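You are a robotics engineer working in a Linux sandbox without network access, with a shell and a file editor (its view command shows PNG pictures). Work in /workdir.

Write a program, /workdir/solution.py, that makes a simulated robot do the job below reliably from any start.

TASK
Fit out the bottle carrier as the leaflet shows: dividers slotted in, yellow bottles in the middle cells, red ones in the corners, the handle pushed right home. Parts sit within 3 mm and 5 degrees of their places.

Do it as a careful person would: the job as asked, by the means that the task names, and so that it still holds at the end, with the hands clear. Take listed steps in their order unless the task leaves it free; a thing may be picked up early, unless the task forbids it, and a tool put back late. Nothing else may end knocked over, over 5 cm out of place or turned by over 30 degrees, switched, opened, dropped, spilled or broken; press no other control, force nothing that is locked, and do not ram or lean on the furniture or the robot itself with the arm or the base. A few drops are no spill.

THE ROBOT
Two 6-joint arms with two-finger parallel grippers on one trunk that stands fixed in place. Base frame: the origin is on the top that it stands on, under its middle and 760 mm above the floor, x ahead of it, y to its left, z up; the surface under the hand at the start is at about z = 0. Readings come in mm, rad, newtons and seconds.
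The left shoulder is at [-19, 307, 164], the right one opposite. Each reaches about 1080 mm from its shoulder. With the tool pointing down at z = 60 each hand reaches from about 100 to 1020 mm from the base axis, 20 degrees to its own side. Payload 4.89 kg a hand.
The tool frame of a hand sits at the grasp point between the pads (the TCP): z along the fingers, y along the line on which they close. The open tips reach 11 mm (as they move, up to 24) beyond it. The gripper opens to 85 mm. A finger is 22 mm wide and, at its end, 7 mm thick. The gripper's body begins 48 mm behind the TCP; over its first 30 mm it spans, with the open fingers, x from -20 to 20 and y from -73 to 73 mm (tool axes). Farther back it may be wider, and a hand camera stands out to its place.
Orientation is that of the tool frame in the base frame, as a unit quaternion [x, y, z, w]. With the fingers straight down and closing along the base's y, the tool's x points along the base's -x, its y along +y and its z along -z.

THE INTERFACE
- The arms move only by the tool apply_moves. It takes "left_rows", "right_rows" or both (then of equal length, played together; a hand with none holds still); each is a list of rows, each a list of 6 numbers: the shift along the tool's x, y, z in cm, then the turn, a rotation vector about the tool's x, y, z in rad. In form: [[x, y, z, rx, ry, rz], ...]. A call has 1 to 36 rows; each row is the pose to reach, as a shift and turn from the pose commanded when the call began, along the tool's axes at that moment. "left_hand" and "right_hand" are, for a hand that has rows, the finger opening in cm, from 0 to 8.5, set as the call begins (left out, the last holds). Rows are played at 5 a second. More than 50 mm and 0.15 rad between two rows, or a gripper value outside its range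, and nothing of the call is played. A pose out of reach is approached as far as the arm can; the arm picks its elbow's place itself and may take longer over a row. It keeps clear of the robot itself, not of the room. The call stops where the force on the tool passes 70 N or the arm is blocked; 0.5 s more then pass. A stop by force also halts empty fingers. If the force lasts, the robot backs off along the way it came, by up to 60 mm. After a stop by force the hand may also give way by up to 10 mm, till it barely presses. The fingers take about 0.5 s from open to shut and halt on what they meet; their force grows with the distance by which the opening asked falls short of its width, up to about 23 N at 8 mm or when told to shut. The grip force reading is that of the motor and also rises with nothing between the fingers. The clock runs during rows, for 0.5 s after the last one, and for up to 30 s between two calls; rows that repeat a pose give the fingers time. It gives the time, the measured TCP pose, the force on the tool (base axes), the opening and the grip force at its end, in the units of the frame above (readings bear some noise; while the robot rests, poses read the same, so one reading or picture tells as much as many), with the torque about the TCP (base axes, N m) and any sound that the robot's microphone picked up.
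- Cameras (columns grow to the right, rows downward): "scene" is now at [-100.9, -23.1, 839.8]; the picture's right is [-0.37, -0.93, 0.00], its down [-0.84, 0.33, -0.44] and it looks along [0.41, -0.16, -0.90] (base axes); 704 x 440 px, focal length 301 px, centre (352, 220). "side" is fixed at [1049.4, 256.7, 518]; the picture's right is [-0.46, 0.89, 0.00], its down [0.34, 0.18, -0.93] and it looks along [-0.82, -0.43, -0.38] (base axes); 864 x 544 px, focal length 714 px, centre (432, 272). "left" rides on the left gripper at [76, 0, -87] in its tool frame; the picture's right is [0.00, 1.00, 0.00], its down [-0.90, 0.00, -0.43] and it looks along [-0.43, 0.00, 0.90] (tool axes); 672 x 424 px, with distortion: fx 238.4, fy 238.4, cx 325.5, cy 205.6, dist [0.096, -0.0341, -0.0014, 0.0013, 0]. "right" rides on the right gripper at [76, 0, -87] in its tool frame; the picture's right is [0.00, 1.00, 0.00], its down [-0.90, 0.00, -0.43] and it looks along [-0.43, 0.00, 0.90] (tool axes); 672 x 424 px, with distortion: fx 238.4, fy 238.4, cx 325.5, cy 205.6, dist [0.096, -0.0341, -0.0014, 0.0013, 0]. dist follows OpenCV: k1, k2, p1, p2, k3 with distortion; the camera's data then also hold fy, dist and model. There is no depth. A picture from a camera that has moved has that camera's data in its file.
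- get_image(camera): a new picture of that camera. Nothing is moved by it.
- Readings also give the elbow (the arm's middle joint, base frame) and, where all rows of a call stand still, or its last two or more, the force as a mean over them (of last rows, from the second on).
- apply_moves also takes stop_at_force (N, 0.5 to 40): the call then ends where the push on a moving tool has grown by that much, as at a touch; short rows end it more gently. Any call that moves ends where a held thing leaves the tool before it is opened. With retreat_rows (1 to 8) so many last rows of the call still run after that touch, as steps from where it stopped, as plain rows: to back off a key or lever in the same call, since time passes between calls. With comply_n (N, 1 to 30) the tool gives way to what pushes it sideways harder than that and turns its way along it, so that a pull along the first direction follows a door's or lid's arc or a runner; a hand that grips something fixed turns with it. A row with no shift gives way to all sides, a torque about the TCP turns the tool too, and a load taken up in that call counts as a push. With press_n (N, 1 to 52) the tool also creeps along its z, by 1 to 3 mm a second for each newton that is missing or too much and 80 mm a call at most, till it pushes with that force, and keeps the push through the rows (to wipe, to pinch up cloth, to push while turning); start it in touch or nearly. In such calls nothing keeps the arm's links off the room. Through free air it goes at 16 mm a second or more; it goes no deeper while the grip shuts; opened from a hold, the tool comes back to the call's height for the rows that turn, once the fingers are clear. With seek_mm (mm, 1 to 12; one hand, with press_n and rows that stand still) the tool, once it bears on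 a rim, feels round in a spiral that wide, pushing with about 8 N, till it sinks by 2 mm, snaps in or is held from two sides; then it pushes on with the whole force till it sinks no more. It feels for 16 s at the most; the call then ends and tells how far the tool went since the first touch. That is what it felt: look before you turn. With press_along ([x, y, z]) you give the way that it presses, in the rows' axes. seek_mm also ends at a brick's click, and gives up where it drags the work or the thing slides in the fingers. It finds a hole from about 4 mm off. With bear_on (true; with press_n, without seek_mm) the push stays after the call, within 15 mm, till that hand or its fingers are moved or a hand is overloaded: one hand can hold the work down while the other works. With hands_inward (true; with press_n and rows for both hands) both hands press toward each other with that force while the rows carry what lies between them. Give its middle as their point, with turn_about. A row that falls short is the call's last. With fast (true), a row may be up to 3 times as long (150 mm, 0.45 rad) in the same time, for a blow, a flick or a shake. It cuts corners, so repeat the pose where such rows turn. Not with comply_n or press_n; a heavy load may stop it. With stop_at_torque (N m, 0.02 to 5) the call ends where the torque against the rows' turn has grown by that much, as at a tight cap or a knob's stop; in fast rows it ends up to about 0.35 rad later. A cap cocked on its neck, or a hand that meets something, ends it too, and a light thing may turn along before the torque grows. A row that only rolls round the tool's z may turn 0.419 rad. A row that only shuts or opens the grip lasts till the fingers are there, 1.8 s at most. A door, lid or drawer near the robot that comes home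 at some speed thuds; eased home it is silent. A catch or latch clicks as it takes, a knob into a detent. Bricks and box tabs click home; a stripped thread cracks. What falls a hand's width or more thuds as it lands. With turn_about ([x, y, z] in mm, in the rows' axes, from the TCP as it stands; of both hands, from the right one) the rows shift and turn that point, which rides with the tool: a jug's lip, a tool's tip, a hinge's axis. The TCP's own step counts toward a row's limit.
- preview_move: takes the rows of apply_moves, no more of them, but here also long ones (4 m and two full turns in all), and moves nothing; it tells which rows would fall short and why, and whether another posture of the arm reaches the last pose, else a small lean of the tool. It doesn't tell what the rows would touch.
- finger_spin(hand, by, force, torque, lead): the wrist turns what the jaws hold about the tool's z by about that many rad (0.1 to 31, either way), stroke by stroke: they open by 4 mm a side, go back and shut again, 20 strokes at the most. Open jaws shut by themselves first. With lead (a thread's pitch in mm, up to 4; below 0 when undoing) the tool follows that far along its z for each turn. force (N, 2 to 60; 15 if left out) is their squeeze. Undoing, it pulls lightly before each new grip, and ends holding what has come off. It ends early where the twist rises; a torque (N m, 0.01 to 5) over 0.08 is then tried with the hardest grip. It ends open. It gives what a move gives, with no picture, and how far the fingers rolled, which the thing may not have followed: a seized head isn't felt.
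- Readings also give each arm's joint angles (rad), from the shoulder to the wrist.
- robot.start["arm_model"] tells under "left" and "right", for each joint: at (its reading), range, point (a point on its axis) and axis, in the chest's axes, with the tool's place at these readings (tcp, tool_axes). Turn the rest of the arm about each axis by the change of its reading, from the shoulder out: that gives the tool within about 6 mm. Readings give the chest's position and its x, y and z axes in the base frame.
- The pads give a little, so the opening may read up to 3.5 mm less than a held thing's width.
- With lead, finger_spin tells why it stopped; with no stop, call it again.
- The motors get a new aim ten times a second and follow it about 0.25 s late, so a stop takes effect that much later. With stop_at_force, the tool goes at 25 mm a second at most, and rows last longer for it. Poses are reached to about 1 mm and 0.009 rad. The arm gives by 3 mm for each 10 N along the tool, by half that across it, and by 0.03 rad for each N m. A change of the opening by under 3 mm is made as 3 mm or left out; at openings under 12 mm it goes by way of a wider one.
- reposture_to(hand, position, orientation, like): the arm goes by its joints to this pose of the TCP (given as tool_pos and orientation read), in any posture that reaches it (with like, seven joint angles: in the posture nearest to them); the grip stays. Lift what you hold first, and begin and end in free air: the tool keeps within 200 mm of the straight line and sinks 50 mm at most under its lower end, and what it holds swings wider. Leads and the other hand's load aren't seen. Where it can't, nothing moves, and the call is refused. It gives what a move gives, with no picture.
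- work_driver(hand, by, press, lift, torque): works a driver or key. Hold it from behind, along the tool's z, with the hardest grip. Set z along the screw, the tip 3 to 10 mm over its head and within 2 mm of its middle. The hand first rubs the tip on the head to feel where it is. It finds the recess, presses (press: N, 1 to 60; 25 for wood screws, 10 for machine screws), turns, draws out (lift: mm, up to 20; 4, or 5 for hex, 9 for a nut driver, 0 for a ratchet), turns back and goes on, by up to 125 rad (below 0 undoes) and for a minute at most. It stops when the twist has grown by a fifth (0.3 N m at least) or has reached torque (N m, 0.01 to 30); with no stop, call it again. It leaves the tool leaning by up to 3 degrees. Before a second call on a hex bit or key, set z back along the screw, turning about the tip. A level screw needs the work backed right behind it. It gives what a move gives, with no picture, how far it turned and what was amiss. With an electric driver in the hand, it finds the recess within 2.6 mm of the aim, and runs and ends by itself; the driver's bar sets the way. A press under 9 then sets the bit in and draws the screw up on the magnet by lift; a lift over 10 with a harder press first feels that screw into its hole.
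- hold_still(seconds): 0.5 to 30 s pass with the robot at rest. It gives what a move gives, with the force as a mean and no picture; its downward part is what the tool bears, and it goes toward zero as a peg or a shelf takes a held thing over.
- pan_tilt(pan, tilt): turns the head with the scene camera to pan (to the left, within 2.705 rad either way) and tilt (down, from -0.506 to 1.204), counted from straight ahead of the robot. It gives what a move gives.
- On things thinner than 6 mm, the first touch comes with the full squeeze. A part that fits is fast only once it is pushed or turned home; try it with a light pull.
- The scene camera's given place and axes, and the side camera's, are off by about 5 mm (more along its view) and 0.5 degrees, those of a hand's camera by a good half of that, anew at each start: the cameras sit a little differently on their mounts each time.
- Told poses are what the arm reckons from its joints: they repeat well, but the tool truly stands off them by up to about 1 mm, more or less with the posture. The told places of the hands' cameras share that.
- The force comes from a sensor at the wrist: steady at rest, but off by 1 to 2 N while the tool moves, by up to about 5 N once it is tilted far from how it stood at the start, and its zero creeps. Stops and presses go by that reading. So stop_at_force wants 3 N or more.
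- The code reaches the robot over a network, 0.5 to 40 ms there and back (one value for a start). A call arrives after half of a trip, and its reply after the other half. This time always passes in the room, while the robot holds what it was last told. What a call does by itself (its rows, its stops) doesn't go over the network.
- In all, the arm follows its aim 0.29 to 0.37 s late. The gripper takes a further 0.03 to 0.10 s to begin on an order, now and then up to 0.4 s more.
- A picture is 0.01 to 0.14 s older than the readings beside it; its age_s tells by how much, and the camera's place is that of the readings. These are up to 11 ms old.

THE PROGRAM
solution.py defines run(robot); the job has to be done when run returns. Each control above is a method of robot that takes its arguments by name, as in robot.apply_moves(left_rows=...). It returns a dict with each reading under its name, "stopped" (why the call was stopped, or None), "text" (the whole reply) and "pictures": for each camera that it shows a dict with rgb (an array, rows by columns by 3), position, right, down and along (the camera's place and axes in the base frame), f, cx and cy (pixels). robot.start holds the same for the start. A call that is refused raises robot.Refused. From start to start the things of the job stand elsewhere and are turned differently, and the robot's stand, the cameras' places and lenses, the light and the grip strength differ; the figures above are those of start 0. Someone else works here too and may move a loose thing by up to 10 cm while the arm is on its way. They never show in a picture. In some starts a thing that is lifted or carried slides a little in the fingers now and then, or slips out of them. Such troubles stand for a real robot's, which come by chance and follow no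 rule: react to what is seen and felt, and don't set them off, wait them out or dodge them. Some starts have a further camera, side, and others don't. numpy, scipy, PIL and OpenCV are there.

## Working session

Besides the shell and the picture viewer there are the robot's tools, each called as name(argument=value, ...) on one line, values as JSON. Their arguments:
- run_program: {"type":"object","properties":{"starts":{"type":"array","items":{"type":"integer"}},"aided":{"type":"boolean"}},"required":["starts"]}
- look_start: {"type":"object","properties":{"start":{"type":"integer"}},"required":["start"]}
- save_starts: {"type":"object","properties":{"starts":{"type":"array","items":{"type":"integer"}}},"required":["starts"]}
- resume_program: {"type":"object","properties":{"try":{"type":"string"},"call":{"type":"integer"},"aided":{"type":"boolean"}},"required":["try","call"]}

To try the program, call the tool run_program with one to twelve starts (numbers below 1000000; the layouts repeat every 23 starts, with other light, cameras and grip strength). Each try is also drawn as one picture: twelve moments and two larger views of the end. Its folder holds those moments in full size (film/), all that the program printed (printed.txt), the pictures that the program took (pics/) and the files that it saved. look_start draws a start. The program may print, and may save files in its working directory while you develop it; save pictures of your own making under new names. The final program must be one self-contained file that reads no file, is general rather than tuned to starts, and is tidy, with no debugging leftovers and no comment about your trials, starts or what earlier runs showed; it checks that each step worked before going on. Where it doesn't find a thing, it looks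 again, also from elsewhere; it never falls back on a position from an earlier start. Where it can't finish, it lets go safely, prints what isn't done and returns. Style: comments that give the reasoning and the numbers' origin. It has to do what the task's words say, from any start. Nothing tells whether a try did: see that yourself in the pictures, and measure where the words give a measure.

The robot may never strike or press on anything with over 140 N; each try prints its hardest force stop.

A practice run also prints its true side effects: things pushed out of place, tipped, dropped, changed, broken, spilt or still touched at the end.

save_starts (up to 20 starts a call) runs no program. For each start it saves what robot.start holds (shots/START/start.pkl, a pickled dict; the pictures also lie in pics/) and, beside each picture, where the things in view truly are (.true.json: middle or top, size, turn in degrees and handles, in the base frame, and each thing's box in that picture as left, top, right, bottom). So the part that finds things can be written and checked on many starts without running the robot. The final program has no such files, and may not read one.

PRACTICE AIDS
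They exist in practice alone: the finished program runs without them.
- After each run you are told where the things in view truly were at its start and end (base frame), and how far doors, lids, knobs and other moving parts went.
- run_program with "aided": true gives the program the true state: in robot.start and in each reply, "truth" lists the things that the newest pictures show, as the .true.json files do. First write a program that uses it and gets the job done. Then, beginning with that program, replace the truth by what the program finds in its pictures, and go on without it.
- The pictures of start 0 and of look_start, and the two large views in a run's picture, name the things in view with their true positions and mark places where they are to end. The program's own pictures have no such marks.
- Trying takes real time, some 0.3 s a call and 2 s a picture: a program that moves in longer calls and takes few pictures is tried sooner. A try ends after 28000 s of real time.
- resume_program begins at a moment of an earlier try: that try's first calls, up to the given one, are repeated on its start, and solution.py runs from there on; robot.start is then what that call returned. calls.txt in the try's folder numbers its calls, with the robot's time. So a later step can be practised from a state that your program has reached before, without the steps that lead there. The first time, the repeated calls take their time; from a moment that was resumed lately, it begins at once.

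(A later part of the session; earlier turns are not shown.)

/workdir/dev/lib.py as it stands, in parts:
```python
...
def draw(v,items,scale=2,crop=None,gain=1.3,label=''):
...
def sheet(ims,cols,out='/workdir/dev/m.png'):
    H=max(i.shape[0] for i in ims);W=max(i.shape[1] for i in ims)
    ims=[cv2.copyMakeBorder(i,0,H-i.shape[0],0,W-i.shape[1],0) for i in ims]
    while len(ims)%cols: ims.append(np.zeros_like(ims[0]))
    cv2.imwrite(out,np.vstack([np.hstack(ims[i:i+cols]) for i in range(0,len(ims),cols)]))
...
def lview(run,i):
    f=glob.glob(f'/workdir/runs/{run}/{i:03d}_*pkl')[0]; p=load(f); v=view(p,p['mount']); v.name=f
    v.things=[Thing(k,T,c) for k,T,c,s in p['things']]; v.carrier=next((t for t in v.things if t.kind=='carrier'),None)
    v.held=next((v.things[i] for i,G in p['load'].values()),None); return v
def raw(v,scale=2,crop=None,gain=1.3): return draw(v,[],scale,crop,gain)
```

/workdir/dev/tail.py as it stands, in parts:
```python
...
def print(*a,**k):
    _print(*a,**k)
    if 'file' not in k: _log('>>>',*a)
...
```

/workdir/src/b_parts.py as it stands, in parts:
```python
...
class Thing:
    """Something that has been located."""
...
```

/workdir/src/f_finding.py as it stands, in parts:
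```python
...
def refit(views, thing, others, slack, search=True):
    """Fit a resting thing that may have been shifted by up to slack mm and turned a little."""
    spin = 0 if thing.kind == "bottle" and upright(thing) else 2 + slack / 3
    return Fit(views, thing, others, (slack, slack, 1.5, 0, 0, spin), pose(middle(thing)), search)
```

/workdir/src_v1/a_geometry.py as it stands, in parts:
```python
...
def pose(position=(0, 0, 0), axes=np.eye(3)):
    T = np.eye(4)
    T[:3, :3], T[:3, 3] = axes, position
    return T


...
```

```bash
cd /workdir; cat src/i_job.py; cat dev/build.py dev/tail.py dev/brief.sh
```

```text
# ------------------------------------------------------------------ the job

ATTEMPTS = 5
GENTLE, FIRM = 8.0, 20.0        # N; the force sensor is off by up to 5 N while the arm moves
# How far a part may lie otherwise in the fingers, along and about the tool's axes: if it has not slid, if it has,
# and if it has slid far. The flat pads fix three of the six.
SLIDES = [(2, 0.8, 3, 0.5, 3, 0.4), (6, 0.8, 10, 0.5, 8, 0.4), (15, 0.8, 20, 0.5, 20, 0.4)]
# The width of a part's opening beyond its own, which is the stride of a search for it, and how far off (mm, degrees)
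# the part may be measured though it is where it should be. Along their axes turned parts are measured badly.
STRIDE = {"long": 1.0, "short": 1.0, "bottle": 2.0, "handle": 3.0}
LEEWAY = {"long": (2.5, 2), "short": (2.5, 2), "bottle": (8, 4), "handle": (6, 4)}
# The tries at one leg of a way: strides aside along the part's x and y, and the force at which it stops. A divider
# whose corner lands on a wall turns in the fingers from about 6 N on.
TRIES = [(0, 0, 6), (1, 0, 6), (-1, 0, 6), (0, 1, 7), (0, -1, 7), (2, 0, 7), (-2, 0, 7), (0, 0, 12)]


def name(kind, colour):
    return f"{kind} divider" if kind in SHEET_SIZE else f"{colour} {kind}" if colour else kind


class Job:
    def __init__(self, robot):
        self.body = Body(robot)
        self.scene = Scene(self.body)
        self.origin = None      # where the part in hand was taken from
        self.spots = []         # where bottles have stood: known to be flat

    # ---------------------------------------------------------- taking a part

    def hands_for(self, part):
        """The hand on the part's side of the carrier comes first."""
        return HANDS if middle(part)[1] > self.scene.carrier.pose[1, 3] else HANDS[::-1]

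    def take(self, part, plan, hold):
        """Come down on a part in two stages with a look before each, as it may have been moved, and lift it."""
        body, hand = self.body, plan.hand
        if body.travel(hand, over(part.pose @ plan.hold, 70), hold.opening):
            raise Mishap("the hand did not get over it")
        for height in (55, 0):
            expected = part.pose
            if not self.scene.review(hand, part):
                raise Mishap("it is not where it was")
            goal = part.pose @ plan.hold
            room = body.room(hand, [shift(0, 0, z) @ goal for z in (0, 25, 50, 90)], hold.opening, but=[part])
            if max(gap(expected, part.pose)) > 15 or room < 0:
                raise Mishap("things have been moved")
            if body.go(hand, raised(goal, body.aim[hand][2, 3]), shift(0, 0, height) @ goal, touch=GENTLE):
                body.shunned.append(goal)
                raise Mishap("the fingers met something on their way down")
        self.shut(part, plan, hold)
        if self.move(hand, LIFT @ self.origin, step=12):
            raise Mishap("it caught on something while it was lifted")

    def shut(self, part, plan, hold):
        self.body.grip(plan.hand, 0)
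        if abs(self.body.width(plan.hand) - hold.width) > 3.5:
            raise Mishap("the fingers did not close on it")
        # The fingers centre the part between them, wherever the pictures had it.
        self.body.load[plan.hand], self.origin = (part, plan.hold), part.pose

    # ---------------------------------------------------------- carrying it

    def check_held(self, hand, trouble):
        if trouble == "lost" or self.body.width(hand) < 2.5:
            self.body.load[hand][0].pose, self.body.load[hand] = self.origin, None
            raise Mishap("it slipped from the fingers")
        return trouble

    def move(self, hand, *poses, **how):
        """Bring the part in hand through these poses. Returns as Body.play does."""
        return self.check_held(hand, self.body.go(hand, *(T @ self.body.load[hand][1] for T in poses), **how))

    def carry(self, hand, where):
        """A bottle that is dropped stays upright up to 360 mm/s, a divider only up to 50, and the handle rolls on.
        So these two go at the 25 mm/s of a guarded move."""
        part, grip = self.body.load[hand]
        if self.check_held(hand, self.body.travel(hand, where @ grip, touch=None if part.kind == "bottle" else FIRM)):
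            raise Mishap("it could not be carried over")

    def held_pose(self, hand):
        return self.body.tool(hand) @ inverse(self.body.load[hand][1])

    def measure_load(self, hand, view):
        """Find how the part lies in the fingers now; it turns about the middle of the pads."""
        part, tool = self.body.load[hand][0], self.body.tool(hand)
        fit = partial(Fit, [view], part, self.scene.things, pivot=tool @ shift(0, 0, 8))
        best = likelier(fit(SLIDES[0], search=False), fit(SLIDES[1]), 0.05)
        if not plain(best):
            best = likelier(best, fit(SLIDES[2]), 0.08)
        if seen(best):
            part.pose = best.pose
            self.body.load[hand] = (part, inverse(best.pose) @ tool)

    def sight(self, hand):
        """Measure the part in hand and the carrier in one picture, so that the camera's own error cancels."""
        view = self.scene.look(hand)
        self.measure_load(hand, view)
        return self.scene.follow(view, self.scene.carrier)

    def arrive(self, hand, way):
        """Bring the part to where its way begins, following the carrier if it has been moved."""
        carrier = self.scene.carrier
        for _ in range(3):
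            expected = carrier.pose
            self.carry(hand, expected @ way[0])
            if not self.sight(hand):
                self.move(hand, shift(0, 0, 100) @ expected @ way[0])
                self.sight(hand)
            elif max(gap(expected, carrier.pose)) < 6:
                return
            part, grip = self.body.load[hand]
            if self.body.room(hand, [carrier.pose @ T @ grip for T in way], self.body.width(hand), but=[part]) < 0:
                break
        raise Mishap("the carrier is not where it was")

    def leg(self, hand, start, goal, home):
        """One leg of a way, checked by sight. If the part is stopped short, it is drawn back and tried a little aside.

        A leg that brings the part home is firmer, and creeps on past its goal until it meets the stop.
        Returns the step aside with which it got through."""
        part, carrier = self.body.load[hand][0], self.scene.carrier
        stations = straight(start, goal, 41)
        past = pose((LEEWAY[part.kind][0] + 2) * unit((goal - start)[:3, 3])) @ goal
        for attempt, (x, y, force) in enumerate(TRIES):
            frame, aside = carrier.pose, shift(STRIDE[part.kind] * x, STRIDE[part.kind] * y)
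            if attempt:
                self.move(hand, frame @ start @ aside, touch=FIRM, twist=4)
            stopped = self.move(hand, frame @ start @ aside, frame @ goal @ aside, touch=force * (1 + home), twist=4)
            if home:
                stopped = stopped or self.move(hand, frame @ past @ aside, step=2, touch=GENTLE)
                # A stop at the right depth tells more than a picture, in which little of a sunken part shows.
                if stopped and close(self.held_pose(hand), frame @ goal @ aside, LEEWAY[part.kind]):
                    return aside
            self.sight(hand)
            if max(gap(frame, carrier.pose)) > 15:
                raise Mishap("the carrier has been moved")
            if close(part.pose, carrier.pose @ goal @ aside, LEEWAY[part.kind]):
                return aside
            reached = min(stations, key=lambda T: sum(gap(carrier.pose @ T, part.pose)))
            start = next(T for T in stations if sum(gap(T, reached)) < 14)
        raise Mishap("it did not go into its opening")

    def advance(self, hand, way, home):
        """Along a way in the carrier's frame; if that fails, out again along it."""
        for k in range(1, len(way)):
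            frame = self.scene.carrier.pose
            try:
                aside = self.leg(hand, way[k - 1], way[k], home and k == len(way) - 1)
                way = [T @ aside for T in way]
            except Mishap:
                if self.body.load[hand]:
                    self.move(hand, *(frame @ T for T in way[k - 1::-1]), touch=FIRM, twist=4)
                raise

    # ---------------------------------------------------------- letting go of it

    def release(self, hand, opening):
        part = self.body.load[hand][0]
        part.pose, self.body.load[hand] = self.held_pose(hand), None
        self.body.grip(hand, opening)

    def rise(self, hand):
        self.body.go(hand, over(self.body.aim[hand], 30), step=25)

    def set_down(self, hand, where):
        """Lower the part in hand onto a free spot, and let go of it once it rests on something."""
        self.carry(hand, aloft(self.body.load[hand][0].kind, where))
        for height in (25, -8):
            self.measure_load(hand, self.scene.look(hand))
            if self.move(hand, raised(where, self.held_pose(hand)[2, 3]), shift(0, 0, height) @ where, touch=GENTLE):
                break
        self.release(hand, min(self.body.width(hand) + 25, 85))
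        # Back along the fingers first: a leaning hand would brush the part if it went straight up.
        self.body.go(hand, self.body.aim[hand] @ shift(0, 0, -60), step=20)
        self.rise(hand)

    def let_go(self):
        """Put back whatever is in a hand, or else down where the hand is, and lift both hands clear."""
        for hand in HANDS:
            for back in (True, False):
                try:
                    if self.body.load[hand]:
                        here = self.held_pose(hand)
                        self.move(hand, aloft(self.body.load[hand][0].kind, here), step=20)
                        self.set_down(hand, self.origin if back else raised(here, self.origin[2, 3]))
                except Mishap as mishap:
                    print(f"While putting a part back: {mishap}.")
            if self.body.tool(hand)[2, 3] < CLEAR + 25 and not self.body.load[hand]:
                self.body.grip(hand, min(self.body.width(hand) + 15, 85))
                self.rise(hand)

    # ---------------------------------------------------------- the steps

    def stand_up(self, part):
        """Put a fallen bottle back on its foot: where another one stood, or where it lies."""
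        hold = HOLDS["fallen bottle"]
        here = place(part.pose, (0, 0, 50)) - BOTTLE_RADIUS * Z
        others = [thing for thing in self.body.things if thing is not part]
        spots = [spot for spot in [*self.spots, here] if clearance(PART_BALLS["bottle"] + (*spot, 0), others) > 15]
        # The wrist keeps to the robot's side, since what stands beyond the parts, like the leaflet, has not been measured.
        for spin in sorted(hold.spins, key=lambda spin: -(part.pose @ turn(Z, spin) @ hold.grips[0])[0, 2]):
            _, plan = choose(self.body, self.hands_for(part), part, hold._replace(spins=[spin]), np.eye(4), ways_down(spots),
                             allowed=lambda T: T[0, 2] > -0.1)
            if plan:
                self.take(part, plan, hold)
                self.origin = plan.way[-1]
                return self.set_down(plan.hand, plan.way[-1])
        raise Mishap("there is no room to take the fallen bottle")

    def pick(self, kind, colour, seat):
        """The handiest loose part of its sort, and a plan to bring it to its seat."""
        carrier = self.scene.carrier
        parts = [part for part in self.scene.loose() if (part.kind, part.colour) == (kind, colour)]
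        if not parts:
            raise Mishap("it was not found")
        if kind == "bottle" and not any(map(upright, parts)):
            self.stand_up(parts[0])
        most, best = -np.inf, None
        for part in sorted(parts, key=lambda part: -middle(part)[0]):     # the front row first, which frees the way for the rest
            if most < AMPLE - 6 and (kind != "bottle" or upright(part)):
                ways = open_ways(kind, seat, carrier.pose, [thing for thing in self.body.things if thing is not part])
                score, plan = choose(self.body, self.hands_for(part), part, HOLDS[kind], carrier.pose, ways)
                if score > most:
                    most, best = score, (part, plan)
        if not best:
            raise Mishap("there is no room to take it and bring it to its place")
        return best

    def put_in(self, kind, colour, seat):
        """Bring a part into its seat, or the handle half way. Returns the hand that did it."""
        part, plan = self.pick(kind, colour, seat)
        self.take(part, plan, HOLDS[kind])
        if kind == "bottle":
            self.spots.append(self.origin[:3, 3])
        self.arrive(plan.hand, plan.way)
        self.advance(plan.hand, plan.way, home=kind != "handle")
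        self.release(plan.hand, HOLDS[kind].release)
        self.rise(plan.hand)
        self.body.things.remove(part)
        return plan.hand

    def press(self, hand, spot, force):
        """Press on a spot with shut fingers. Tells how far above it they came to rest, or None if there is no room."""
        body = self.body
        pads = [spot @ hand_down((0, 0, tip_reach(0)), yaw) for yaw in range(0, 360, 30)]
        pads = [T for T in pads if body.room(hand, [shift(0, 0, z) @ T for z in (10, 60, 140)], 0) > 5]
        pad = min(pads, key=lambda T: abs(body.arms[hand].joints(T)[5] - body.joints(hand)[5]), default=None)
        if pad is None or body.travel(hand, over(pad), 0):
            return None
        body.go(hand, shift(0, 0, -6) @ pad, touch=force)
        height = body.tool(hand)[2, 3] - pad[2, 3]
        self.rise(hand)
        return height

    def press_down(self, hand, kind, seat):
        """Feel for a divider's top in its middle. One that is wedged too high is pressed at both ends, which frees it."""
        length, height = SHEET_SIZE[kind]
        for share, force in ((0, 12), (0.35, 25), (-0.35, 25), (0, 30)):
            # The carrier stands on the table, whose height the arm knows better than any camera.
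            high = self.press(hand, raised(self.scene.carrier.pose, 0) @ seat @ shift(share * length, 0, height), force)
            if share == 0 and high is not None and high < 2:
                return high > -3
        raise Mishap("it is stuck above its place")

    def overlooks(self):
        """Tool poses high over the carrier, across it and along it."""
        where = self.scene.carrier.pose
        return [hand_down(place(where, (15, 0, 300)), heading(where[:3, 0]) + yaw, 10) for yaw in (90, 0)]

    def push_home(self, hand):
        """Take the half-threaded handle again inside the carrier, and push it through the second hole up to its knob.

        Tells whether it was found in the first hole."""
        body, scene, hold = self.body, self.scene, HOLDS["threaded handle"]
        views = scene.look_from(hand, self.overlooks())
        if not views or not scene.follow(views[0], scene.carrier):
            raise Mishap("the carrier is not where it was")
        # It may have tipped in the hole, whose play allows 10 degrees, and after a mishap it may be anywhere along it.
        hole = scene.carrier.pose @ shift((END_INNER + END_OUTER) / 2, 0, HOLE_HEIGHT)
        fits = [Fit(views, Thing("handle", scene.carrier.pose @ threaded(u)), scene.things, (20, 1, 1, 0, 11, 11), hole)
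                for u in (BALANCED + 40, BALANCED, BALANCED - 40, HOME + 10)]
        # Its wood shows little against the carrier's, but the knob's green leaves no doubt.
        fit = max((fit for fit in fits if shows_knob(views[0], fit.pose)), key=lambda fit: fit.support, default=None)
        if not fit:
            return False
        part, tip = Thing("handle", fit.pose), place(inverse(scene.carrier.pose), fit.pose[:3, 3])[0]
        _, plan = choose(body, [hand], part, hold, scene.carrier.pose, ways_in("threaded handle", None), carried=False)
        if not plan:
            raise Mishap("there is no room to take it again")
        goal = part.pose @ plan.hold
        if body.travel(hand, shift(0, 0, 70) @ goal, hold.opening) or body.go(hand, goal, touch=GENTLE):
            body.shunned.append(goal)
            raise Mishap("the fingers met something on their way down")
        self.shut(part, plan, hold)
        level = shift(max(tip, HOME + 2) - plan.way[0][0, 3]) @ plan.way[0]
        try:
            self.advance(hand, [level, *(T for T in plan.way if T[0, 3] < level[0, 3])], home=True)
        finally:
            if body.load[hand]:
                self.release(hand, hold.release)
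                self.rise(hand)
        return True

    def shows(self, hand, part):
        """Whether a part is seen in its seat: from where the hand is, or else from over the carrier."""
        scene, seat = self.scene, inverse(self.scene.carrier.pose) @ part.pose
        for T in (None, *self.overlooks()):
            if T is None or not self.body.travel(hand, T):
                view = scene.look(hand)
                scene.follow(view, scene.carrier)
                part.pose = scene.carrier.pose @ seat
                fit = Fit([view], part, scene.things, (5, 5, 5, 0, 0, 0), pose(middle(part)))
                # A bottle has 2 mm of play each way in its cell, and the measurement about 1 mm.
                if seen(fit) and np.linalg.norm((fit.pose - part.pose)[:2, 3]) < (4.5 if part.kind == "bottle" else 2.5):
                    return True
        return False

    def settle(self, hand, kind, colour, seat):
        """Finish a part that is in or on its seat, and check it. Tells whether it is in its place now."""
        part = Thing(kind, self.scene.carrier.pose @ seat, colour)
        if kind in SHEET_SIZE:
            there = self.press_down(hand, kind, seat)
        else:
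            there = (kind == "bottle" or self.push_home(hand)) and self.shows(hand, part)
        if there:
            self.scene.things.append(part)
            self.scene.seats[part] = seat
        return there

    def step(self, steps):
        """Do the first of these steps. Returns the index of the one that got done."""
        kind, colour, seat = steps[0]
        for attempt in range(ATTEMPTS):
            try:
                # A part that is gone after a mishap may have dropped into its seat, or into another one for its sort.
                for index, step in enumerate(steps):
                    if attempt and step[:2] == (kind, colour) and self.scene.missing(kind, colour) and self.settle("left", *step):
                        return index
                if self.settle(self.put_in(kind, colour, seat), kind, colour, seat):
                    return 0
                raise Mishap("it is not in its place")
            except (Mishap, self.body.robot.Refused) as mishap:
                print(f"The {name(kind, colour)}: {mishap}. Looking again.")
            self.let_go()
            self.scene.survey()
        raise Stuck(f"the {name(kind, colour)} could not be put in")


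def run(robot):
    job = Job(robot)
    left = list(STEPS)
    try:
        job.scene.survey(first=True)
        while left:
            left.pop(job.step(left))
        for hand in HANDS:
            job.body.park(hand)
    except (Stuck, robot.Refused) as trouble:
        print(f"Stopped: {trouble}.")
        job.let_go()
    print("Not done: " + ", ".join(name(*step[:2]) for step in left) + "." if left else "The carrier is fitted out.")
import glob,sys
s='\n\n'.join(open(f).read().rstrip('\n')+'\n' for f in sorted(glob.glob('/workdir/src/[a-z]_*.py')))
for extra in sys.argv[1:]: s+='\n\n'+open(f'/workdir/dev/{extra}.py').read()
open('/workdir/solution.py','w').write(s); compile(s,'solution.py','exec'); print(len(s.split('\n')),'lines')
# ---- development logging only
import pickle as _pk, sys as _sys, time as _tm, traceback as _tb
_L=open('log.txt','w'); _S={'n':0,'truth':None}
def _log(*a): print(*a,file=_L,flush=True)
def _r(v,n=1): return np.round(np.asarray(v,float),n).tolist()
def _stack():
    f=_sys._getframe(2); out=[]
    while f and f.f_code.co_name!='run':
        n=f.f_code.co_name
        if n not in('play','follow','go','move','<listcomp>','_look','step','put_in','wrapped','look_from') or (n=='follow' and 'view' in f.f_locals): out.append(n)
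        f=f.f_back
    return '<'.join(out[:3])
class _Logged:
    def __init__(s,robot): s.r=robot; s.start=robot.start; s.Refused=robot.Refused
    def __getattr__(s,k): return getattr(s.r,k)
    def apply_moves(s,**a):
        n=s.r.apply_moves(**a); h='left' if 'left_rows' in a else 'right'
        extra=[l for l in n['text'].split('\n') if not l.startswith(('left_','right_','chest','head','t:','left joints','right joints','truth'))]
        ex=' '.join(extra).replace('the force on the tool changed by as much as was asked; the commanded pose now lies on the row\'s line, as far along as the tool got','TOUCH')
        _log(f"  {h[0]} t{n['t']} n{len(a[h+'_rows'])} f{a.get('stop_at_force','')} p{n[h+'_tool_pos']} F{n[h+'_force']} M{n[h+'_torque']} w{n[h+'_width']} {_stack()}",ex[:200])
        return n
    def get_image(s,camera):
        r=s.r.get_image(camera=camera); _S['pic']=dict(r['pictures'][camera]); _S['truth']=r.get('truth'); return r
_NAMES={'long':'long divider','short':'short divider','handle':'carrier handle','carrier':'bottle carrier'}
def _err(th):
    ts=[t for t in _S['truth'] or [] if t['name']==(_NAMES.get(th.kind) or f'small {th.colour} bottle')]
    if not ts: return ''
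    t=min(ts,key=lambda t:np.linalg.norm(middle(th)-t['centre']))
    out=f"ERR{_r(middle(th)-t['centre'])} tilt {t['tilt']}/{angle_between(th.pose[:3,2],Z):.1f}"
    if th.kind in('carrier','long','short'): out+=f" dyaw {(heading(th.pose[:3,0])-t['yaw']+90)%180-90:.1f}"
    return out
_look0=Scene.look
def _look(self,camera):
    v=_look0(self,camera); p=_S['pic']; _S['n']+=1; b=self.body; tag=_stack(); al=self.things+[l[0] for l in b.load.values() if l and l[0] not in self.things]
    p.update(truth=_S['truth'],camera=camera,mount=self.mounts[camera],now={k:x for k,x in b.now.items() if k not in('pictures','truth','arm_model')},
             things=[(t.kind,t.pose,t.colour,t in self.seats) for t in al],load={h:(al.index(l[0]),l[1]) for h,l in b.load.items() if l})
    nm=f"{_S['n']:03d}_{tag.split('<')[0]}"; _pk.dump(p,open(nm+'.pkl','wb')); _log('PIC',nm,camera,tag,'cpu %.0f'%_tm.process_time()); return v
Scene.look=_look
_fit0=Fit.__init__
def _fit(self,views,thing,*a,**k):
    _fit0(self,views,thing,*a,**k); tag=_stack()
    if 'discover' not in tag and 'calibrate' not in tag:
        _log(f"      fit {thing.kind} s{self.support:.2f} n{self.count} {_r(self.numbers)} sd{_r(getattr(self,'spread',0),2)} {_err(Thing(thing.kind,self.pose,thing.colour))} {tag.split('<')[0]}")
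Fit.__init__=_fit
def _wrap(owner,nm,after):
    f=getattr(owner,nm) if owner else globals()[nm]
    def wrapped(*a,**k):
        r=f(*a,**k); after(r,*a,**k); return r
    setattr(owner,nm,wrapped) if owner else globals().__setitem__(nm,wrapped)
def _after_survey(r,self,**k):
    for t in self.things[1:]: _log('   KNOWN',t.kind,t.colour,_r(middle(t)),'seated' if t in self.seats else '')
_wrap(Scene,'survey',_after_survey)
_wrap(Scene,'discover',lambda r,self,views,nm,*a,**k:_log('      discover',nm,len(views),r and (round(r.support,2),r.count,_r(middle(Thing(r.thing.kind,r.pose))))))
_wrap(None,'choose',lambda r,body,hands,part,*a,**k:_log('CHOSE',part.kind,_r(middle(part),0),round(r[0],1),r[1] and (r[1].hand,_r(r[1].hold[:3,3],0),'lean',_r(angle_between((part.pose@r[1].hold)[:3,2],-Z),0)),'cpu %.0f'%_tm.process_time()))
_wrap(Job,'settle',lambda r,self,*a:_log('SETTLED',r))
_wrap(Job,'press',lambda r,self,*a:_log('PRESSED',r))
_step0=Job.step
def _step(self,steps):
    a=steps[0]; _log('=== STEP',a[:2],_r(a[2][:3,3])); return _step0(self,steps)
Job.step=_step
_print=print
def print(*a,**k):
    _print(*a,**k)
    if 'file' not in k: _log('>>>',*a)
_run=run
def run(robot):
    try: _run(_Logged(robot))
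    except Exception: print(_tb.format_exc())
#!/bin/bash
# brief.sh RUN FROM TO : compact log
sed -n "${2:-1},${3:-\$}p" /workdir/runs/$1/log.txt | grep -v "KNOWN\|<survey\|discover.*np.float\|^PIC.*survey" | sed -e 's/ sd\[[^]]*\]//' -e 's/<_step//' -e 's/ M\[[^]]*\]//' -e 's/ cpu [0-9]*//' -e 's/stopped in row/row/' -e 's/ (left hand)//' -e 's/ (right hand)//' -e 's/      fit/   f/' -e 's/, /,/g' | cut -c1-${W:-170}
```

```bash
cd /workdir; python dev/build.py tail
```

```text
1792 lines
```

run_program(starts=[21,30,6,8,5,4], aided=true)

```text
start 21: the program ran to its end; ended at 462 s after 179 calls; force stops 0; side effects: none; picture: runs/022_start21/film.png
truly, at the start (base frame, mm): long divider middle [372.0, 178.0, 52.0], turned -80.0 degrees; short divider middle [249.0, 167.0, 60.0], turned 10.0 degrees; short divider middle [264.0, 78.0, 60.0], turned 10.0 degrees; carrier handle middle [149.0, 138.0, 31.0], turned -170.0 degrees; small red bottle middle [306.0, -403.0, 97.0], turned -110.0 degrees; small yellow bottle middle [320.0, -496.0, 97.0], turned 143.0 degrees; small red bottle middle [328.0, -295.0, 97.0], turned -175.0 degrees; small red bottle middle [208.0, -487.0, 97.0], turned -110.0 degrees; small yellow bottle middle [217.0, -311.0, 97.0], turned -93.0 degrees; small red bottle middle [213.0, -399.0, 97.0], turned -76.0 degrees; bottle carrier middle [225.0, -117.0, 110.0], turned -90.0 degrees; bottle board middle [260.0, -401.0, 7.0], turned -93.0 degrees; bottle carrier leaflet middle [547.0, -463.0, 133.0], turned -88.0 degrees; glass middle [585.0, 80.0, 45.0], turned 159.0 degrees; divider board middle [268.0, 160.0, 19.0], turned -80.0 degrees; water carafe middle [610.0, 228.0, 105.0], turned 180.0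 degrees
truly, at the end (base frame, mm): long divider middle [225.0, -117.0, 46.0], turned -90.0 degrees; short divider middle [225.0, -150.0, 54.0], turned 0.0 degrees; short divider middle [225.0, -84.0, 54.0], turned 0.0 degrees; carrier handle middle [149.0, 138.0, 31.0], turned -170.0 degrees; small red bottle middle [307.0, -403.0, 97.0], turned -110.0 degrees; small yellow bottle middle [320.0, -496.0, 97.0], turned 143.0 degrees; small red bottle middle [329.0, -295.0, 97.0], turned -175.0 degrees; small red bottle middle [208.0, -487.0, 97.0], turned -110.0 degrees; small yellow bottle middle [217.0, -314.0, 97.0], turned -86.0 degrees; small red bottle middle [213.0, -399.0, 97.0], turned -76.0 degrees; divider board middle [268.0, 160.0, 19.0], turned -80.0 degrees; water carafe middle [610.0, 228.0, 105.0], turned 180.0 degrees; glass middle [585.0, 80.0, 45.0], turned 159.0 degrees; orange middle [520.0, 413.0, 38.0], turned -178.0 degrees; fruit bowl middle [555.0, 403.0, 36.0], turned 180.0 degrees; bottle carrier middle [225.0, -117.0, 110.0], turned -90.0 degrees
The yellow bottle: it is not where it was. Looking again.
The yellow bottle: it is not where it was. Looking again.
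The yellow bottle: it is not where it was. Looking again.
The yellow bottle: it is not where it was. Looking again.
The yellow bottle: it is not where it was. Looking again.
Stopped: the yellow bottle could not be put in.
Not done: yellow bottle, yellow bottle, red bottle, red bottle, red bottle, red bottle, handle.

start 30: the program ran to its end; ended at 677 s after 260 calls; force stops 0; side effects: none; picture: runs/022_start30/film.png
truly, at the start (base frame, mm): long divider middle [391.0, 151.0, 52.0], turned -90.0 degrees; short divider middle [268.0, 162.0, 60.0], turned 0.0 degrees; short divider middle [267.0, 72.0, 60.0], turned 0.0 degrees; carrier handle middle [164.0, 151.0, 31.0], turned 180.0 degrees; small red bottle middle [319.0, -408.0, 97.0], turned -107.0 degrees; small yellow bottle middle [319.0, -496.0, 97.0], turned -90.0 degrees; small red bottle middle [309.0, -291.0, 97.0], turned 170.0 degrees; small red bottle middle [225.0, -497.0, 97.0], turned -107.0 degrees; small yellow bottle middle [224.0, -321.0, 97.0], turned -90.0 degrees; small red bottle middle [225.0, -409.0, 97.0], turned -73.0 degrees; glass middle [600.0, 77.0, 45.0], turned 179.0 degrees; bottle carrier leaflet middle [551.0, -459.0, 133.0], turned -91.0 degrees; bottle board middle [272.0, -408.0, 7.0], turned -90.0 degrees; water carafe middle [610.0, 228.0, 105.0], turned 180.0 degrees; bottle carrier middle [225.0, -117.0, 110.0], turned -90.0 degrees; divider board middle [286.0, 152.0, 19.0], turned -90.0 degrees
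truly, at the end (base frame, mm): long divider middle [225.0, -114.0, 46.0], turned -90.0 degrees; short divider middle [225.0, -82.0, 54.0], turned 0.0 degrees; short divider middle [225.0, -147.0, 54.0], turned 0.0 degrees; carrier handle middle [224.0, -118.0, 199.0], turned -180.0 degrees; small red bottle middle [192.0, -179.0, 91.0], turned -62.0 degrees; small yellow bottle middle [192.0, -114.0, 91.0], turned -15.0 degrees; small red bottle middle [259.0, -178.0, 91.0], turned -157.0 degrees; small red bottle middle [191.0, -49.0, 91.0], turned 164.0 degrees; small yellow bottle middle [258.0, -114.0, 91.0], turned -48.0 degrees; small red bottle middle [257.0, -49.0, 91.0], turned -118.0 degrees
The carrier is fitted out.

start 6: the program ran to its end; ended at 757 s after 265 calls; force stops 0; side effects: none; picture: runs/022_start6/film.png
truly, at the start (base frame, mm): long divider middle [376.0, 159.0, 52.0], turned -92.0 degrees; short divider middle [253.0, 173.0, 60.0], turned -2.0 degrees; short divider middle [250.0, 83.0, 60.0], turned -2.0 degrees; carrier handle middle [149.0, 164.0, 31.0], turned 178.0 degrees; small red bottle middle [318.0, -409.0, 97.0], turned -107.0 degrees; small yellow bottle middle [304.0, -496.0, 97.0], turned -94.0 degrees; small red bottle middle [436.0, -365.0, 28.0], turned -162.0 degrees; small red bottle middle [223.0, -498.0, 97.0], turned -107.0 degrees; small yellow bottle middle [224.0, -321.0, 97.0], turned -90.0 degrees; small red bottle middle [224.0, -409.0, 97.0], turned -73.0 degrees; bottle carrier middle [225.0, -117.0, 110.0], turned -90.0 degrees; bottle board middle [270.0, -409.0, 7.0], turned -90.0 degrees; divider board middle [271.0, 162.0, 19.0], turned -92.0 degrees; glass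 middle [606.0, 121.0, 45.0], turned 166.0 degrees; water carafe middle [610.0, 228.0, 105.0], turned 180.0 degrees; bottle carrier leaflet middle [561.0, -445.0, 133.0], turned -89.0 degrees
truly, at the end (base frame, mm): long divider middle [225.0, -117.0, 46.0], turned -90.0 degrees; short divider middle [410.0, -140.0, 3.0], turned -14.0 degrees; short divider middle [225.0, -150.0, 54.0], turned 0.0 degrees; carrier handle middle [149.0, 164.0, 31.0], turned 178.0 degrees; small red bottle middle [318.0, -409.0, 97.0], turned -107.0 degrees; small yellow bottle middle [304.0, -496.0, 97.0], turned -94.0 degrees; small red bottle middle [436.0, -365.0, 28.0], turned -162.0 degrees; small red bottle middle [223.0, -498.0, 97.0], turned -107.0 degrees; small yellow bottle middle [224.0, -321.0, 97.0], turned -90.0 degrees; small red bottle middle [224.0, -409.0, 97.0], turned -73.0 degrees; bottle carrier leaflet middle [561.0, -445.0, 133.0], turned -89.0 degrees; bottle board middle [270.0, -409.0, 7.0], turned -90.0 degrees
The short divider: it slipped from the fingers. Looking again.
The short divider: it was not found. Looking again.
The short divider: it was not found. Looking again.
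The short divider: it was not found. Looking again.
The short divider: it was not found. Looking again.
Stopped: the short divider could not be put in.
Not done: short divider, yellow bottle, yellow bottle, red bottle, red bottle, red bottle, red bottle, handle.

start 8: the program ran to its end; ended at 669 s after 256 calls; force stops 0; side effects: none; picture: runs/022_start8/film.png
truly, at the start (base frame, mm): long divider middle [390.0, 268.0, 52.0], turned -91.0 degrees; short divider middle [268.0, 279.0, 60.0], turned -1.0 degrees; short divider middle [266.0, 189.0, 60.0], turned -1.0 degrees; carrier handle middle [164.0, 270.0, 31.0], turned 179.0 degrees; small red bottle middle [309.0, -304.0, 97.0], turned -105.0 degrees; small yellow bottle middle [311.0, -392.0, 97.0], turned -89.0 degrees; small red bottle middle [286.0, -207.0, 97.0], turned -170.0 degrees; small red bottle middle [197.0, -394.0, 97.0], turned 160.0 degrees; small yellow bottle middle [213.0, -218.0, 97.0], turned -89.0 degrees; small red bottle middle [215.0, -306.0, 97.0], turned -72.0 degrees; bottle carrier leaflet middle [551.0, -375.0, 133.0], turned -92.0 degrees; glass middle [557.0, 220.0, 45.0], turned 163.0 degrees; water carafe middle [610.0, 328.0, 105.0], turned 180.0 degrees; bottle carrier middle [225.0, -17.0, 110.0], turned -90.0 degrees; bottle board middle [262.0, -305.0, 7.0], turned -89.0 degrees; divider board middle [285.0, 269.0, 19.0], turned -91.0 degrees
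truly, at the end (base frame, mm): long divider middle [225.0, -17.0, 46.0], turned -90.0 degrees; short divider middle [224.0, 16.0, 54.0], turned 0.0 degrees; short divider middle [225.0, -50.0, 54.0], turned 0.0 degrees; carrier handle middle [225.0, -20.0, 199.0], turned 180.0 degrees; small red bottle middle [192.0, -80.0, 91.0], turned -61.0 degrees; small yellow bottle middle [193.0, -17.0, 91.0], turned -28.0 degrees; small red bottle middle [259.0, -81.0, 91.0], turned -155.0 degrees; small red bottle middle [257.0, 49.0, 91.0], turned 59.0 degrees; small yellow bottle middle [258.0, -17.0, 91.0], turned -74.0 degrees; small red bottle middle [192.0, 49.0, 91.0], turned -10.0 degrees
The carrier is fitted out.

start 5: the program ran to its end; ended at 648 s after 250 calls; force stops 0; side effects: none; picture: runs/022_start5/film.png
truly, at the start (base frame, mm): long divider middle [390.0, 170.0, 52.0], turned -89.0 degrees; short divider middle [267.0, 178.0, 60.0], turned 1.0 degrees; short divider middle [269.0, 88.0, 60.0], turned 1.0 degrees; carrier handle middle [164.0, 165.0, 31.0], turned -179.0 degrees; small red bottle middle [304.0, -402.0, 97.0], turned -111.0 degrees; small yellow bottle middle [283.0, -504.0, 97.0], turned 83.0 degrees; small red bottle middle [238.0, -340.0, 97.0], turned -157.0 degrees; small red bottle middle [203.0, -504.0, 97.0], turned 113.0 degrees; small yellow bottle middle [198.0, -294.0, 97.0], turned -78.0 degrees; small red bottle middle [210.0, -395.0, 97.0], turned -77.0 degrees; bottle carrier middle [225.0, -117.0, 110.0], turned -90.0 degrees; bottle board middle [257.0, -399.0, 7.0], turned -94.0 degrees; bottle carrier leaflet middle [550.0, -452.0, 133.0], turned -90.0 degrees; glass middle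 [607.0, 120.0, 45.0], turned 164.0 degrees; water carafe middle [610.0, 228.0, 105.0], turned 180.0 degrees
truly, at the end (base frame, mm): long divider middle [226.0, -116.0, 46.0], turned -90.0 degrees; short divider middle [225.0, -83.0, 54.0], turned 0.0 degrees; short divider middle [226.0, -149.0, 54.0], turned 1.0 degrees; carrier handle middle [226.0, -119.0, 199.0], turned -179.0 degrees; small red bottle middle [194.0, -182.0, 91.0], turned -66.0 degrees; small yellow bottle middle [193.0, -118.0, 91.0], turned 114.0 degrees; small red bottle middle [260.0, -180.0, 91.0], turned -111.0 degrees; small red bottle middle [258.0, -50.0, 91.0], turned 99.0 degrees; small yellow bottle middle [258.0, -115.0, 91.0], turned -48.0 degrees; small red bottle middle [191.0, -50.0, 91.0], turned 164.0 degrees
The carrier is fitted out.

start 4: the program ran to its end; ended at 682 s after 256 calls; force stops 0; side effects: none; picture: runs/022_start4/film.png
truly, at the start (base frame, mm): long divider middle [390.0, 150.0, 52.0], turned -90.0 degrees; short divider middle [267.0, 159.0, 60.0], turned 0.0 degrees; short divider middle [268.0, 69.0, 60.0], turned 0.0 degrees; carrier handle middle [164.0, 148.0, 31.0], turned -180.0 degrees; small red bottle middle [315.0, -401.0, 97.0], turned -109.0 degrees; small yellow bottle middle [311.0, -489.0, 97.0], turned -92.0 degrees; small red bottle middle [304.0, -310.0, 97.0], turned -106.0 degrees; small red bottle middle [218.0, -485.0, 97.0], turned -109.0 degrees; small yellow bottle middle [195.0, -316.0, 97.0], turned -175.0 degrees; small red bottle middle [221.0, -398.0, 97.0], turned -75.0 degrees; glass middle [580.0, 115.0, 45.0], turned 168.0 degrees; water carafe middle [610.0, 228.0, 105.0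], turned 180.0 degrees; bottle carrier middle [225.0, -117.0, 110.0], turned -90.0 degrees; bottle board middle [268.0, -400.0, 7.0], turned -92.0 degrees
truly, at the end (base frame, mm): long divider middle [226.0, -117.0, 46.0], turned -90.0 degrees; short divider middle [226.0, -84.0, 54.0], turned 0.0 degrees; short divider middle [226.0, -150.0, 54.0], turned 0.0 degrees; carrier handle middle [225.0, -120.0, 199.0], turned 180.0 degrees; small red bottle middle [192.0, -183.0, 91.0], turned -64.0 degrees; small yellow bottle middle [193.0, -118.0, 91.0], turned -32.0 degrees; small red bottle middle [260.0, -180.0, 91.0], turned -76.0 degrees; small red bottle middle [260.0, -52.0, 91.0], turned -110.0 degrees; small yellow bottle middle [258.0, -117.0, 91.0], turned -145.0 degrees; small red bottle middle [193.0, -51.0, 91.0], turned -166.0 degrees
The carrier is fitted out.
```

```bash
cd /workdir; grep -n "STEP" runs/022_start21/log.txt; N=$(grep -n "STEP ('bottle'" runs/022_start21/log.txt | head -1 | cut -d: -f1); dev/brief.sh 022_start21 $N $((N+70))
```

```text
50:=== STEP ('long', None) [0.0, 0.0, 8.0]
104:=== STEP ('short', None) [33.0, 0.0, 8.0]
159:=== STEP ('short', None) [-33.0, 0.0, 8.0]
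207:=== STEP ('bottle', 'yellow') [0.0, -33.0, 8.0]
=== STEP ('bottle','yellow') [0.0,-33.0,8.0]
CHOSE bottle [322.0,-496.0,96.0] 10.4 ('right',[0.0,0.0,163.0],'lean',20.0)
  l t274.2 n18 f p[400.4,286.1,729.2] F[0.1,1.4,2.9] w0.0 travel<park<travel 
  r t278.2 n17 f p[321.4,-496.6,267.5] F[0.1,0.3,-1.0] w52.1 travel<take 
PIC 029_review right review<take
   f bottle s0.67 n168 [-0.3,0.1,0.2] ERR[0.1,-0.8,-1.4] tilt 0/0.0 refit
   f bottle s0.69 n168 [-0.4,0.2,0.0] ERR[-0.1,-0.7,-1.5] tilt 0/0.0 refit
   f bottle s0.64 n164 [-0.4,-0.0,-0.1] ERR[1.2,-0.8,-1.0] tilt 0/0.0 refit
   f bottle s0.64 n164 [-0.5,-0.0,-0.2] ERR[1.1,-0.7,-1.1] tilt 0/0.0 refit
   f bottle s0.57 n99 [-0.5,0.3,0.1] ERR[0.9,-0.8,-1.2] tilt 0/0.0 refit
   f bottle s0.60 n99 [-0.7,0.4,0.0] ERR[0.7,-0.7,-1.2] tilt 0/0.0 refit
   f bottle s0.37 n108 [-0.1,0.2,-0.1] ERR[1.5,-0.3,-1.1] tilt 0/0.0 refit
   f bottle s0.37 n108 [-0.1,0.3,-0.1] ERR[1.5,-0.1,-1.1] tilt 0/0.0 refit
      discover bottle 1 None
      discover bottle 1 None
      discover fallen bottle 1 None
      discover fallen bottle 1 None
>>> The yellow bottle: it is not where it was. Looking again.
  r t286.0 n17 f p[400.2,-286.4,729.7] F[-1.1,0.7,-1.1] w52.1 travel<park<look_down 
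   f carrier s0.77 n538 [1.0,-2.5,-0.8,0.4]  refit
  r t296.1 n15 f p[399.9,-286.6,730.0] F[-1.2,0.4,-1.2] w52.1 travel<park<travel 
   f carrier s0.77 n538 [1.0,-2.5,-0.8,0.4] ERR[0.7,-2.3,-1.1] tilt 0/0.0 dyaw 0.3 refit
CHOSE bottle [321.0,-497.0,96.0] 10.4 ('right',[0.0,0.0,163.0],'lean',20.0)
  l t308.6 n15 f p[399.7,286.5,730.3] F[1.1,2.6,2.5] w0.0 travel<park<travel 
  r t312.6 n17 f p[322.0,-496.8,267.6] F[0.3,0.9,-0.7] w52.1 travel<take 
PIC 035_review right review<take
   f bottle s0.67 n168 [-0.2,0.1,0.1] ERR[0.2,-0.9,-1.0] tilt 0/0.0 refit
   f bottle s0.67 n168 [-0.3,0.2,-0.0] ERR[0.1,-0.8,-1.1] tilt 0/0.0 refit
   f bottle s0.66 n164 [-0.4,0.3,0.0] ERR[1.1,-0.7,-1.1] tilt 0/0.0 refit
   f bottle s0.66 n164 [-0.6,0.4,-0.2] ERR[1.0,-0.6,-1.3] tilt 0/0.0 refit
   f bottle s0.55 n98 [-0.4,0.4,0.1] ERR[-0.1,-0.8,-1.0] tilt 0/0.0 refit
   f bottle s0.59 n97 [-0.6,0.6,-0.0] ERR[-0.3,-0.6,-1.1] tilt 0/0.0 refit
   f bottle s0.38 n108 [-0.0,0.2,-0.1] ERR[1.3,-0.3,-1.0] tilt 0/0.0 refit
   f bottle s0.38 n108 [0.2,0.6,-0.2] ERR[1.5,0.1,-1.0] tilt 0/0.0 refit
      discover bottle 1 None
      discover bottle 1 (0.44,108,[322.4,-494.1,82.6])
      discover fallen bottle 1 None
      discover fallen bottle 1 None
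>>> The yellow bottle: it is not where it was. Looking again.
  r t320.3 n17 f p[399.7,-286.0,730.0] F[-0.5,0.4,-0.9] w52.1 travel<park<look_down 
   f carrier s0.75 n537 [1.0,-2.6,-0.8,0.4]  refit
```

```bash
cd /workdir; grep -n "STEP\|>>>" runs/022_start6/log.txt; N=$(grep -n ">>>" runs/022_start6/log.txt | head -1 | cut -d: -f1); W=260 dev/brief.sh 022_start6 $((N-30)) $((N+3)); cat dev/lib.py
```

```text
52:=== STEP ('long', None) [0.0, 0.0, 8.0]
106:=== STEP ('short', None) [33.0, 0.0, 8.0]
182:=== STEP ('short', None) [-33.0, 0.0, 8.0]
200:>>> The short divider: it slipped from the fingers. Looking again.
283:>>> The short divider: it was not found. Looking again.
364:>>> The short divider: it was not found. Looking again.
445:>>> The short divider: it was not found. Looking again.
538:>>> The short divider: it was not found. Looking again.
613:>>> Stopped: the short divider could not be put in.
614:>>> Not done: short divider, yellow bottle, yellow bottle, red bottle, red bottle, red bottle, red bottle, handle.
   f short s0.84 n43 [-0.0,-0.0,-0.1,-0.0,0.1,0.0] ERR[0.3,-0.3,1.0] tilt 0/0.2 dyaw 0.4 measure_load
   f carrier s0.78 n341 [-0.1,0.1,-0.1,-0.0] ERR[0.2,-0.1,0.6] tilt 0/0.0 dyaw -0.7 refit
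   f carrier s0.78 n341 [-0.1,0.1,-0.1,-0.0] ERR[0.2,-0.1,0.6] tilt 0/0.0 dyaw -0.7 refit
  l t206.0 n8 f12 p[250.6,-150.3,109.8] F[-0.8,-0.7,1.5] w6.0 leg<advance 
  l t207.6 n6 f8.0 p[251.0,-150.3,109.9] F[-0.9,-0.9,1.9] w6.0 leg<advance row 5: TOUCH
  l t209.3 n4 f p[251.0,-150.3,109.8] F[-1.1,-1.1,0.9] w16.1 grip<release 
  l t212.0 n10 f p[250.3,-149.5,267.7] F[-0.5,-1.1,0.5] w16.1 rise 
  l t215.2 n12 f p[224.3,-150.2,268.2] F[0.4,0.4,0.0] w0.0 travel<press<press_down 
  l t222.1 n7 f12 p[224.6,-150.5,124.3] F[0.1,0.0,1.4] w0.0 press<press_down<settle row 7: TOUCH
  l t224.6 n9 f p[224.6,-150.3,268.3] F[0.0,0.2,-0.3] w0.0 rise<press<press_down 
PRESSED 0.3000000000000256
SETTLED True
=== STEP ('short',None) [-33.0,0.0,8.0]
CHOSE short [253.0,172.0,61.0] 5.5 ('left',[-25.0,0.0,97.0],'lean',25.0)
  l t228.2 n12 f p[278.3,170.6,267.3] F[-0.2,-1.4,1.0] w34.8 travel<take 
PIC 027_review left review<take
   f handle s0.91 n154 [-0.7,-0.1,0.1,0.0] ERR[0.1,-0.5,0.5] tilt 90/90.0 refit
   f handle s0.91 n154 [-0.8,-0.2,-0.1,0.0] ERR[-0.0,-0.5,0.3] tilt 90/90.0 refit
   f short s0.94 n44 [-0.3,-0.3,-0.1,-0.1] ERR[0.2,-0.5,0.6] tilt 0/0.0 dyaw -0.1 refit
   f short s0.94 n44 [-0.4,-0.6,-0.1,-0.1] ERR[0.0,-0.7,0.6] tilt 0/0.0 dyaw -0.1 refit
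  l t233.9 n9 f8.0 p[278.1,170.4,166.1] F[-0.8,-1.0,0.8] w34.8 take 
PIC 028_review left review<take
   f handle s0.85 n154 [-0.0,0.2,-0.1,0.0] ERR[0.1,-0.3,0.4] tilt 90/90.0 refit
   f handle s0.83 n154 [-0.0,0.4,-0.0,0.0] ERR[0.1,-0.1,0.5] tilt 90/90.0 refit
   f short s0.97 n46 [-0.4,0.3,0.0,0.1] ERR[-0.2,-0.2,0.6] tilt 0/0.0 dyaw -0.0 refit
   f short s0.97 n46 [-0.4,0.3,0.0,0.1] ERR[-0.3,-0.2,0.6] tilt 0/0.0 dyaw 0.0 refit
  l t237.8 n8 f8.0 p[277.9,171.0,112.0] F[-0.5,-1.1,1.0] w34.8 take 
  l t239.5 n4 f p[277.9,171.0,112.0] F[-0.3,-1.1,0.7] w6.0 grip<shut<take 
  l t241.6 n7 f p[277.6,171.2,151.3] F[-0.7,-1.2,0.2] w6.0 take 
  l t258.5 n24 f20.0 p[401.5,-91.5,190.1] F[-0.3,-1.4,0.3] w0.0 travel<carry<arrive row 24: the held thing left the tool; the commanded pose is now the measured one
>>> The short divider: it slipped from the fingers. Looking again.
  l t260.2 n4 f p[401.5,-91.5,190.1] F[-0.1,-1.5,0.2] w14.8 grip<let_go 
  l t262.3 n7 f p[401.1,-91.2,267.8] F[-0.5,-1.3,0.7] w14.8 rise<let_go 
import glob,pickle,sys,os,time
sys.path.insert(0,'/workdir/dev')
for _f in sorted(glob.glob('/workdir/src/[a-z]_*.py')): exec(compile(open(_f).read(),_f,'exec'))
_d=pickle.load(open('/workdir/shots/12/start.pkl','rb'))
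ARMS={h:Arm(h,_d['arm_model'][h],np.array(_d['chest position'])) for h in HANDS}
def load(f): return pickle.load(open(f,'rb'))
def toolof(p,h): n=p['now']; return pose(n[h+'_tool_pos'],Rotation.from_quat(n[h+'_orientation']).as_matrix())
def blockers(p):
    n=p['now']; cam=np.array(p['position'])
    b=np.vstack([x for h in HANDS for x in (*ARMS[h].links(np.delete(n[h+'_joint angles'],2)),place_balls(toolof(p,h),gripper_balls(n[h+'_width'])))])
    return b[np.linalg.norm(b[:,:3]-cam,axis=1)>b[:,3]+30]
def view(f,corr=np.eye(4)):
    p=load(f) if isinstance(f,str) else f; v=View(p,corr,blockers(p)); v.p=p; v.name=f if isinstance(f,str) else ''; return v
NAMES={'long':'long divider','short':'short divider','handle':'carrier handle','carrier':'bottle carrier'}
def true_pose(kind,t):
    c=np.array(t['centre'])
    if kind=='carrier': return pose((*c[:2],0))@turn(Z,t['yaw'])
    if kind in('long','short'): return pose(c)@turn(Z,t['yaw'])@shift(0,0,-t['size'][2]/2)
    if kind=='bottle': return pose((*c[:2],t['foot_top_z'][0]))
    return pose(c)@turn(Z,t['yaw']+90)@shift(-121)@turn(Y,90)
def true_things(truth):
    out=[]
    for t in truth:
        kind=next((k for k,v in NAMES.items() if v==t['name']),'bottle' if 'small' in t['name'] else None)
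        if kind: th=Thing(kind,true_pose(kind,t),t['name'].split()[1] if kind=='bottle' else None); th.t=t; out.append(th)
    return out
def draw(v,items,scale=2,crop=None,gain=1.3,label=''):
    im=np.clip(cv2.resize(v.p['rgb'][:,:,::-1],None,fx=scale,fy=scale,interpolation=cv2.INTER_CUBIC)*float(gain),0,255).astype(np.uint8)
    for th,others in items:
        e=Edges(v,th,others)
        if not len(e.at): continue
        o,w=e.nearest(1.2)
        for a,oo,ww in zip(e.at,o,w):
            c=(0,255,0) if abs(oo)<.8 and ww>.4 else (0,0,255) if ww>.4 else (255,128,0)
            cv2.circle(im,tuple(np.rint(((a+.5)*scale-.5)*16).astype(int)),16,c,-1,cv2.LINE_AA,4)
    if crop: im=im[int(crop[1]*scale):int(crop[3]*scale),int(crop[0]*scale):int(crop[2]*scale)].copy()
    cv2.putText(im,label or os.path.basename(v.name),(8,22),0,.6,(0,255,255),2); return im
def sheet(ims,cols,out='/workdir/dev/m.png'):
    H=max(i.shape[0] for i in ims);W=max(i.shape[1] for i in ims)
    ims=[cv2.copyMakeBorder(i,0,H-i.shape[0],0,W-i.shape[1],0) for i in ims]
    while len(ims)%cols: ims.append(np.zeros_like(ims[0]))
    cv2.imwrite(out,np.vstack([np.hstack(ims[i:i+cols]) for i in range(0,len(ims),cols)]))
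np.set_printoptions(precision=2,suppress=True,linewidth=170)
@lru_cache(None)
def cal(run):
    out={}
    for h,tag in(('right','r'),('left','l')):
        V=[view(f) for f in sorted(glob.glob(f'/workdir/runs/{run}/*cal{tag}.pkl'))]
        oth=[t for t in true_things(V[0].p['truth']) if t.kind!='carrier']
        y={'0':-117,'2':-117,'7':-117,'8':-17}[run.split('start')[1]]
        out[h],out['C']=calibrate(V,Thing('carrier',pose((228,y-4,0))@turn(Z,-88)),oth)
    out['scene']=np.eye(4); return out
def cview(run,i):
    f=glob.glob(f'/workdir/runs/{run}/{i:03d}_*pkl')[0] if isinstance(i,int) else i; p=load(f); v=view(p,cal(run)[p['camera']]); v.name=f; return v
def lview(run,i):
    f=glob.glob(f'/workdir/runs/{run}/{i:03d}_*pkl')[0]; p=load(f); v=view(p,p['mount']); v.name=f
    v.things=[Thing(k,T,c) for k,T,c,s in p['things']]; v.carrier=next((t for t in v.things if t.kind=='carrier'),None)
    v.held=next((v.things[i] for i,G in p['load'].values()),None); return v
def raw(v,scale=2,crop=None,gain=1.3): return draw(v,[],scale,crop,gain)
```

```bash
cd /workdir/dev; cat > q.py <<'E'
from lib import *
v=lview('022_start21',29)
b=[t for t in v.things if t.kind=='bottle' and t.colour=='yellow' and t.pose[1,3]<-450][0]
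oth=[t for t in v.things if t is not b]
f=refit([v],b,v.things,1.5,search=False); print(f.support,f.count)
sheet([raw(v,2,(150,30,500,400)),draw(v,[(Thing('bottle',f.pose),oth)],2,(150,30,500,400))],2)
E
python q.py
```

```text
0.3723769601503456 108
```

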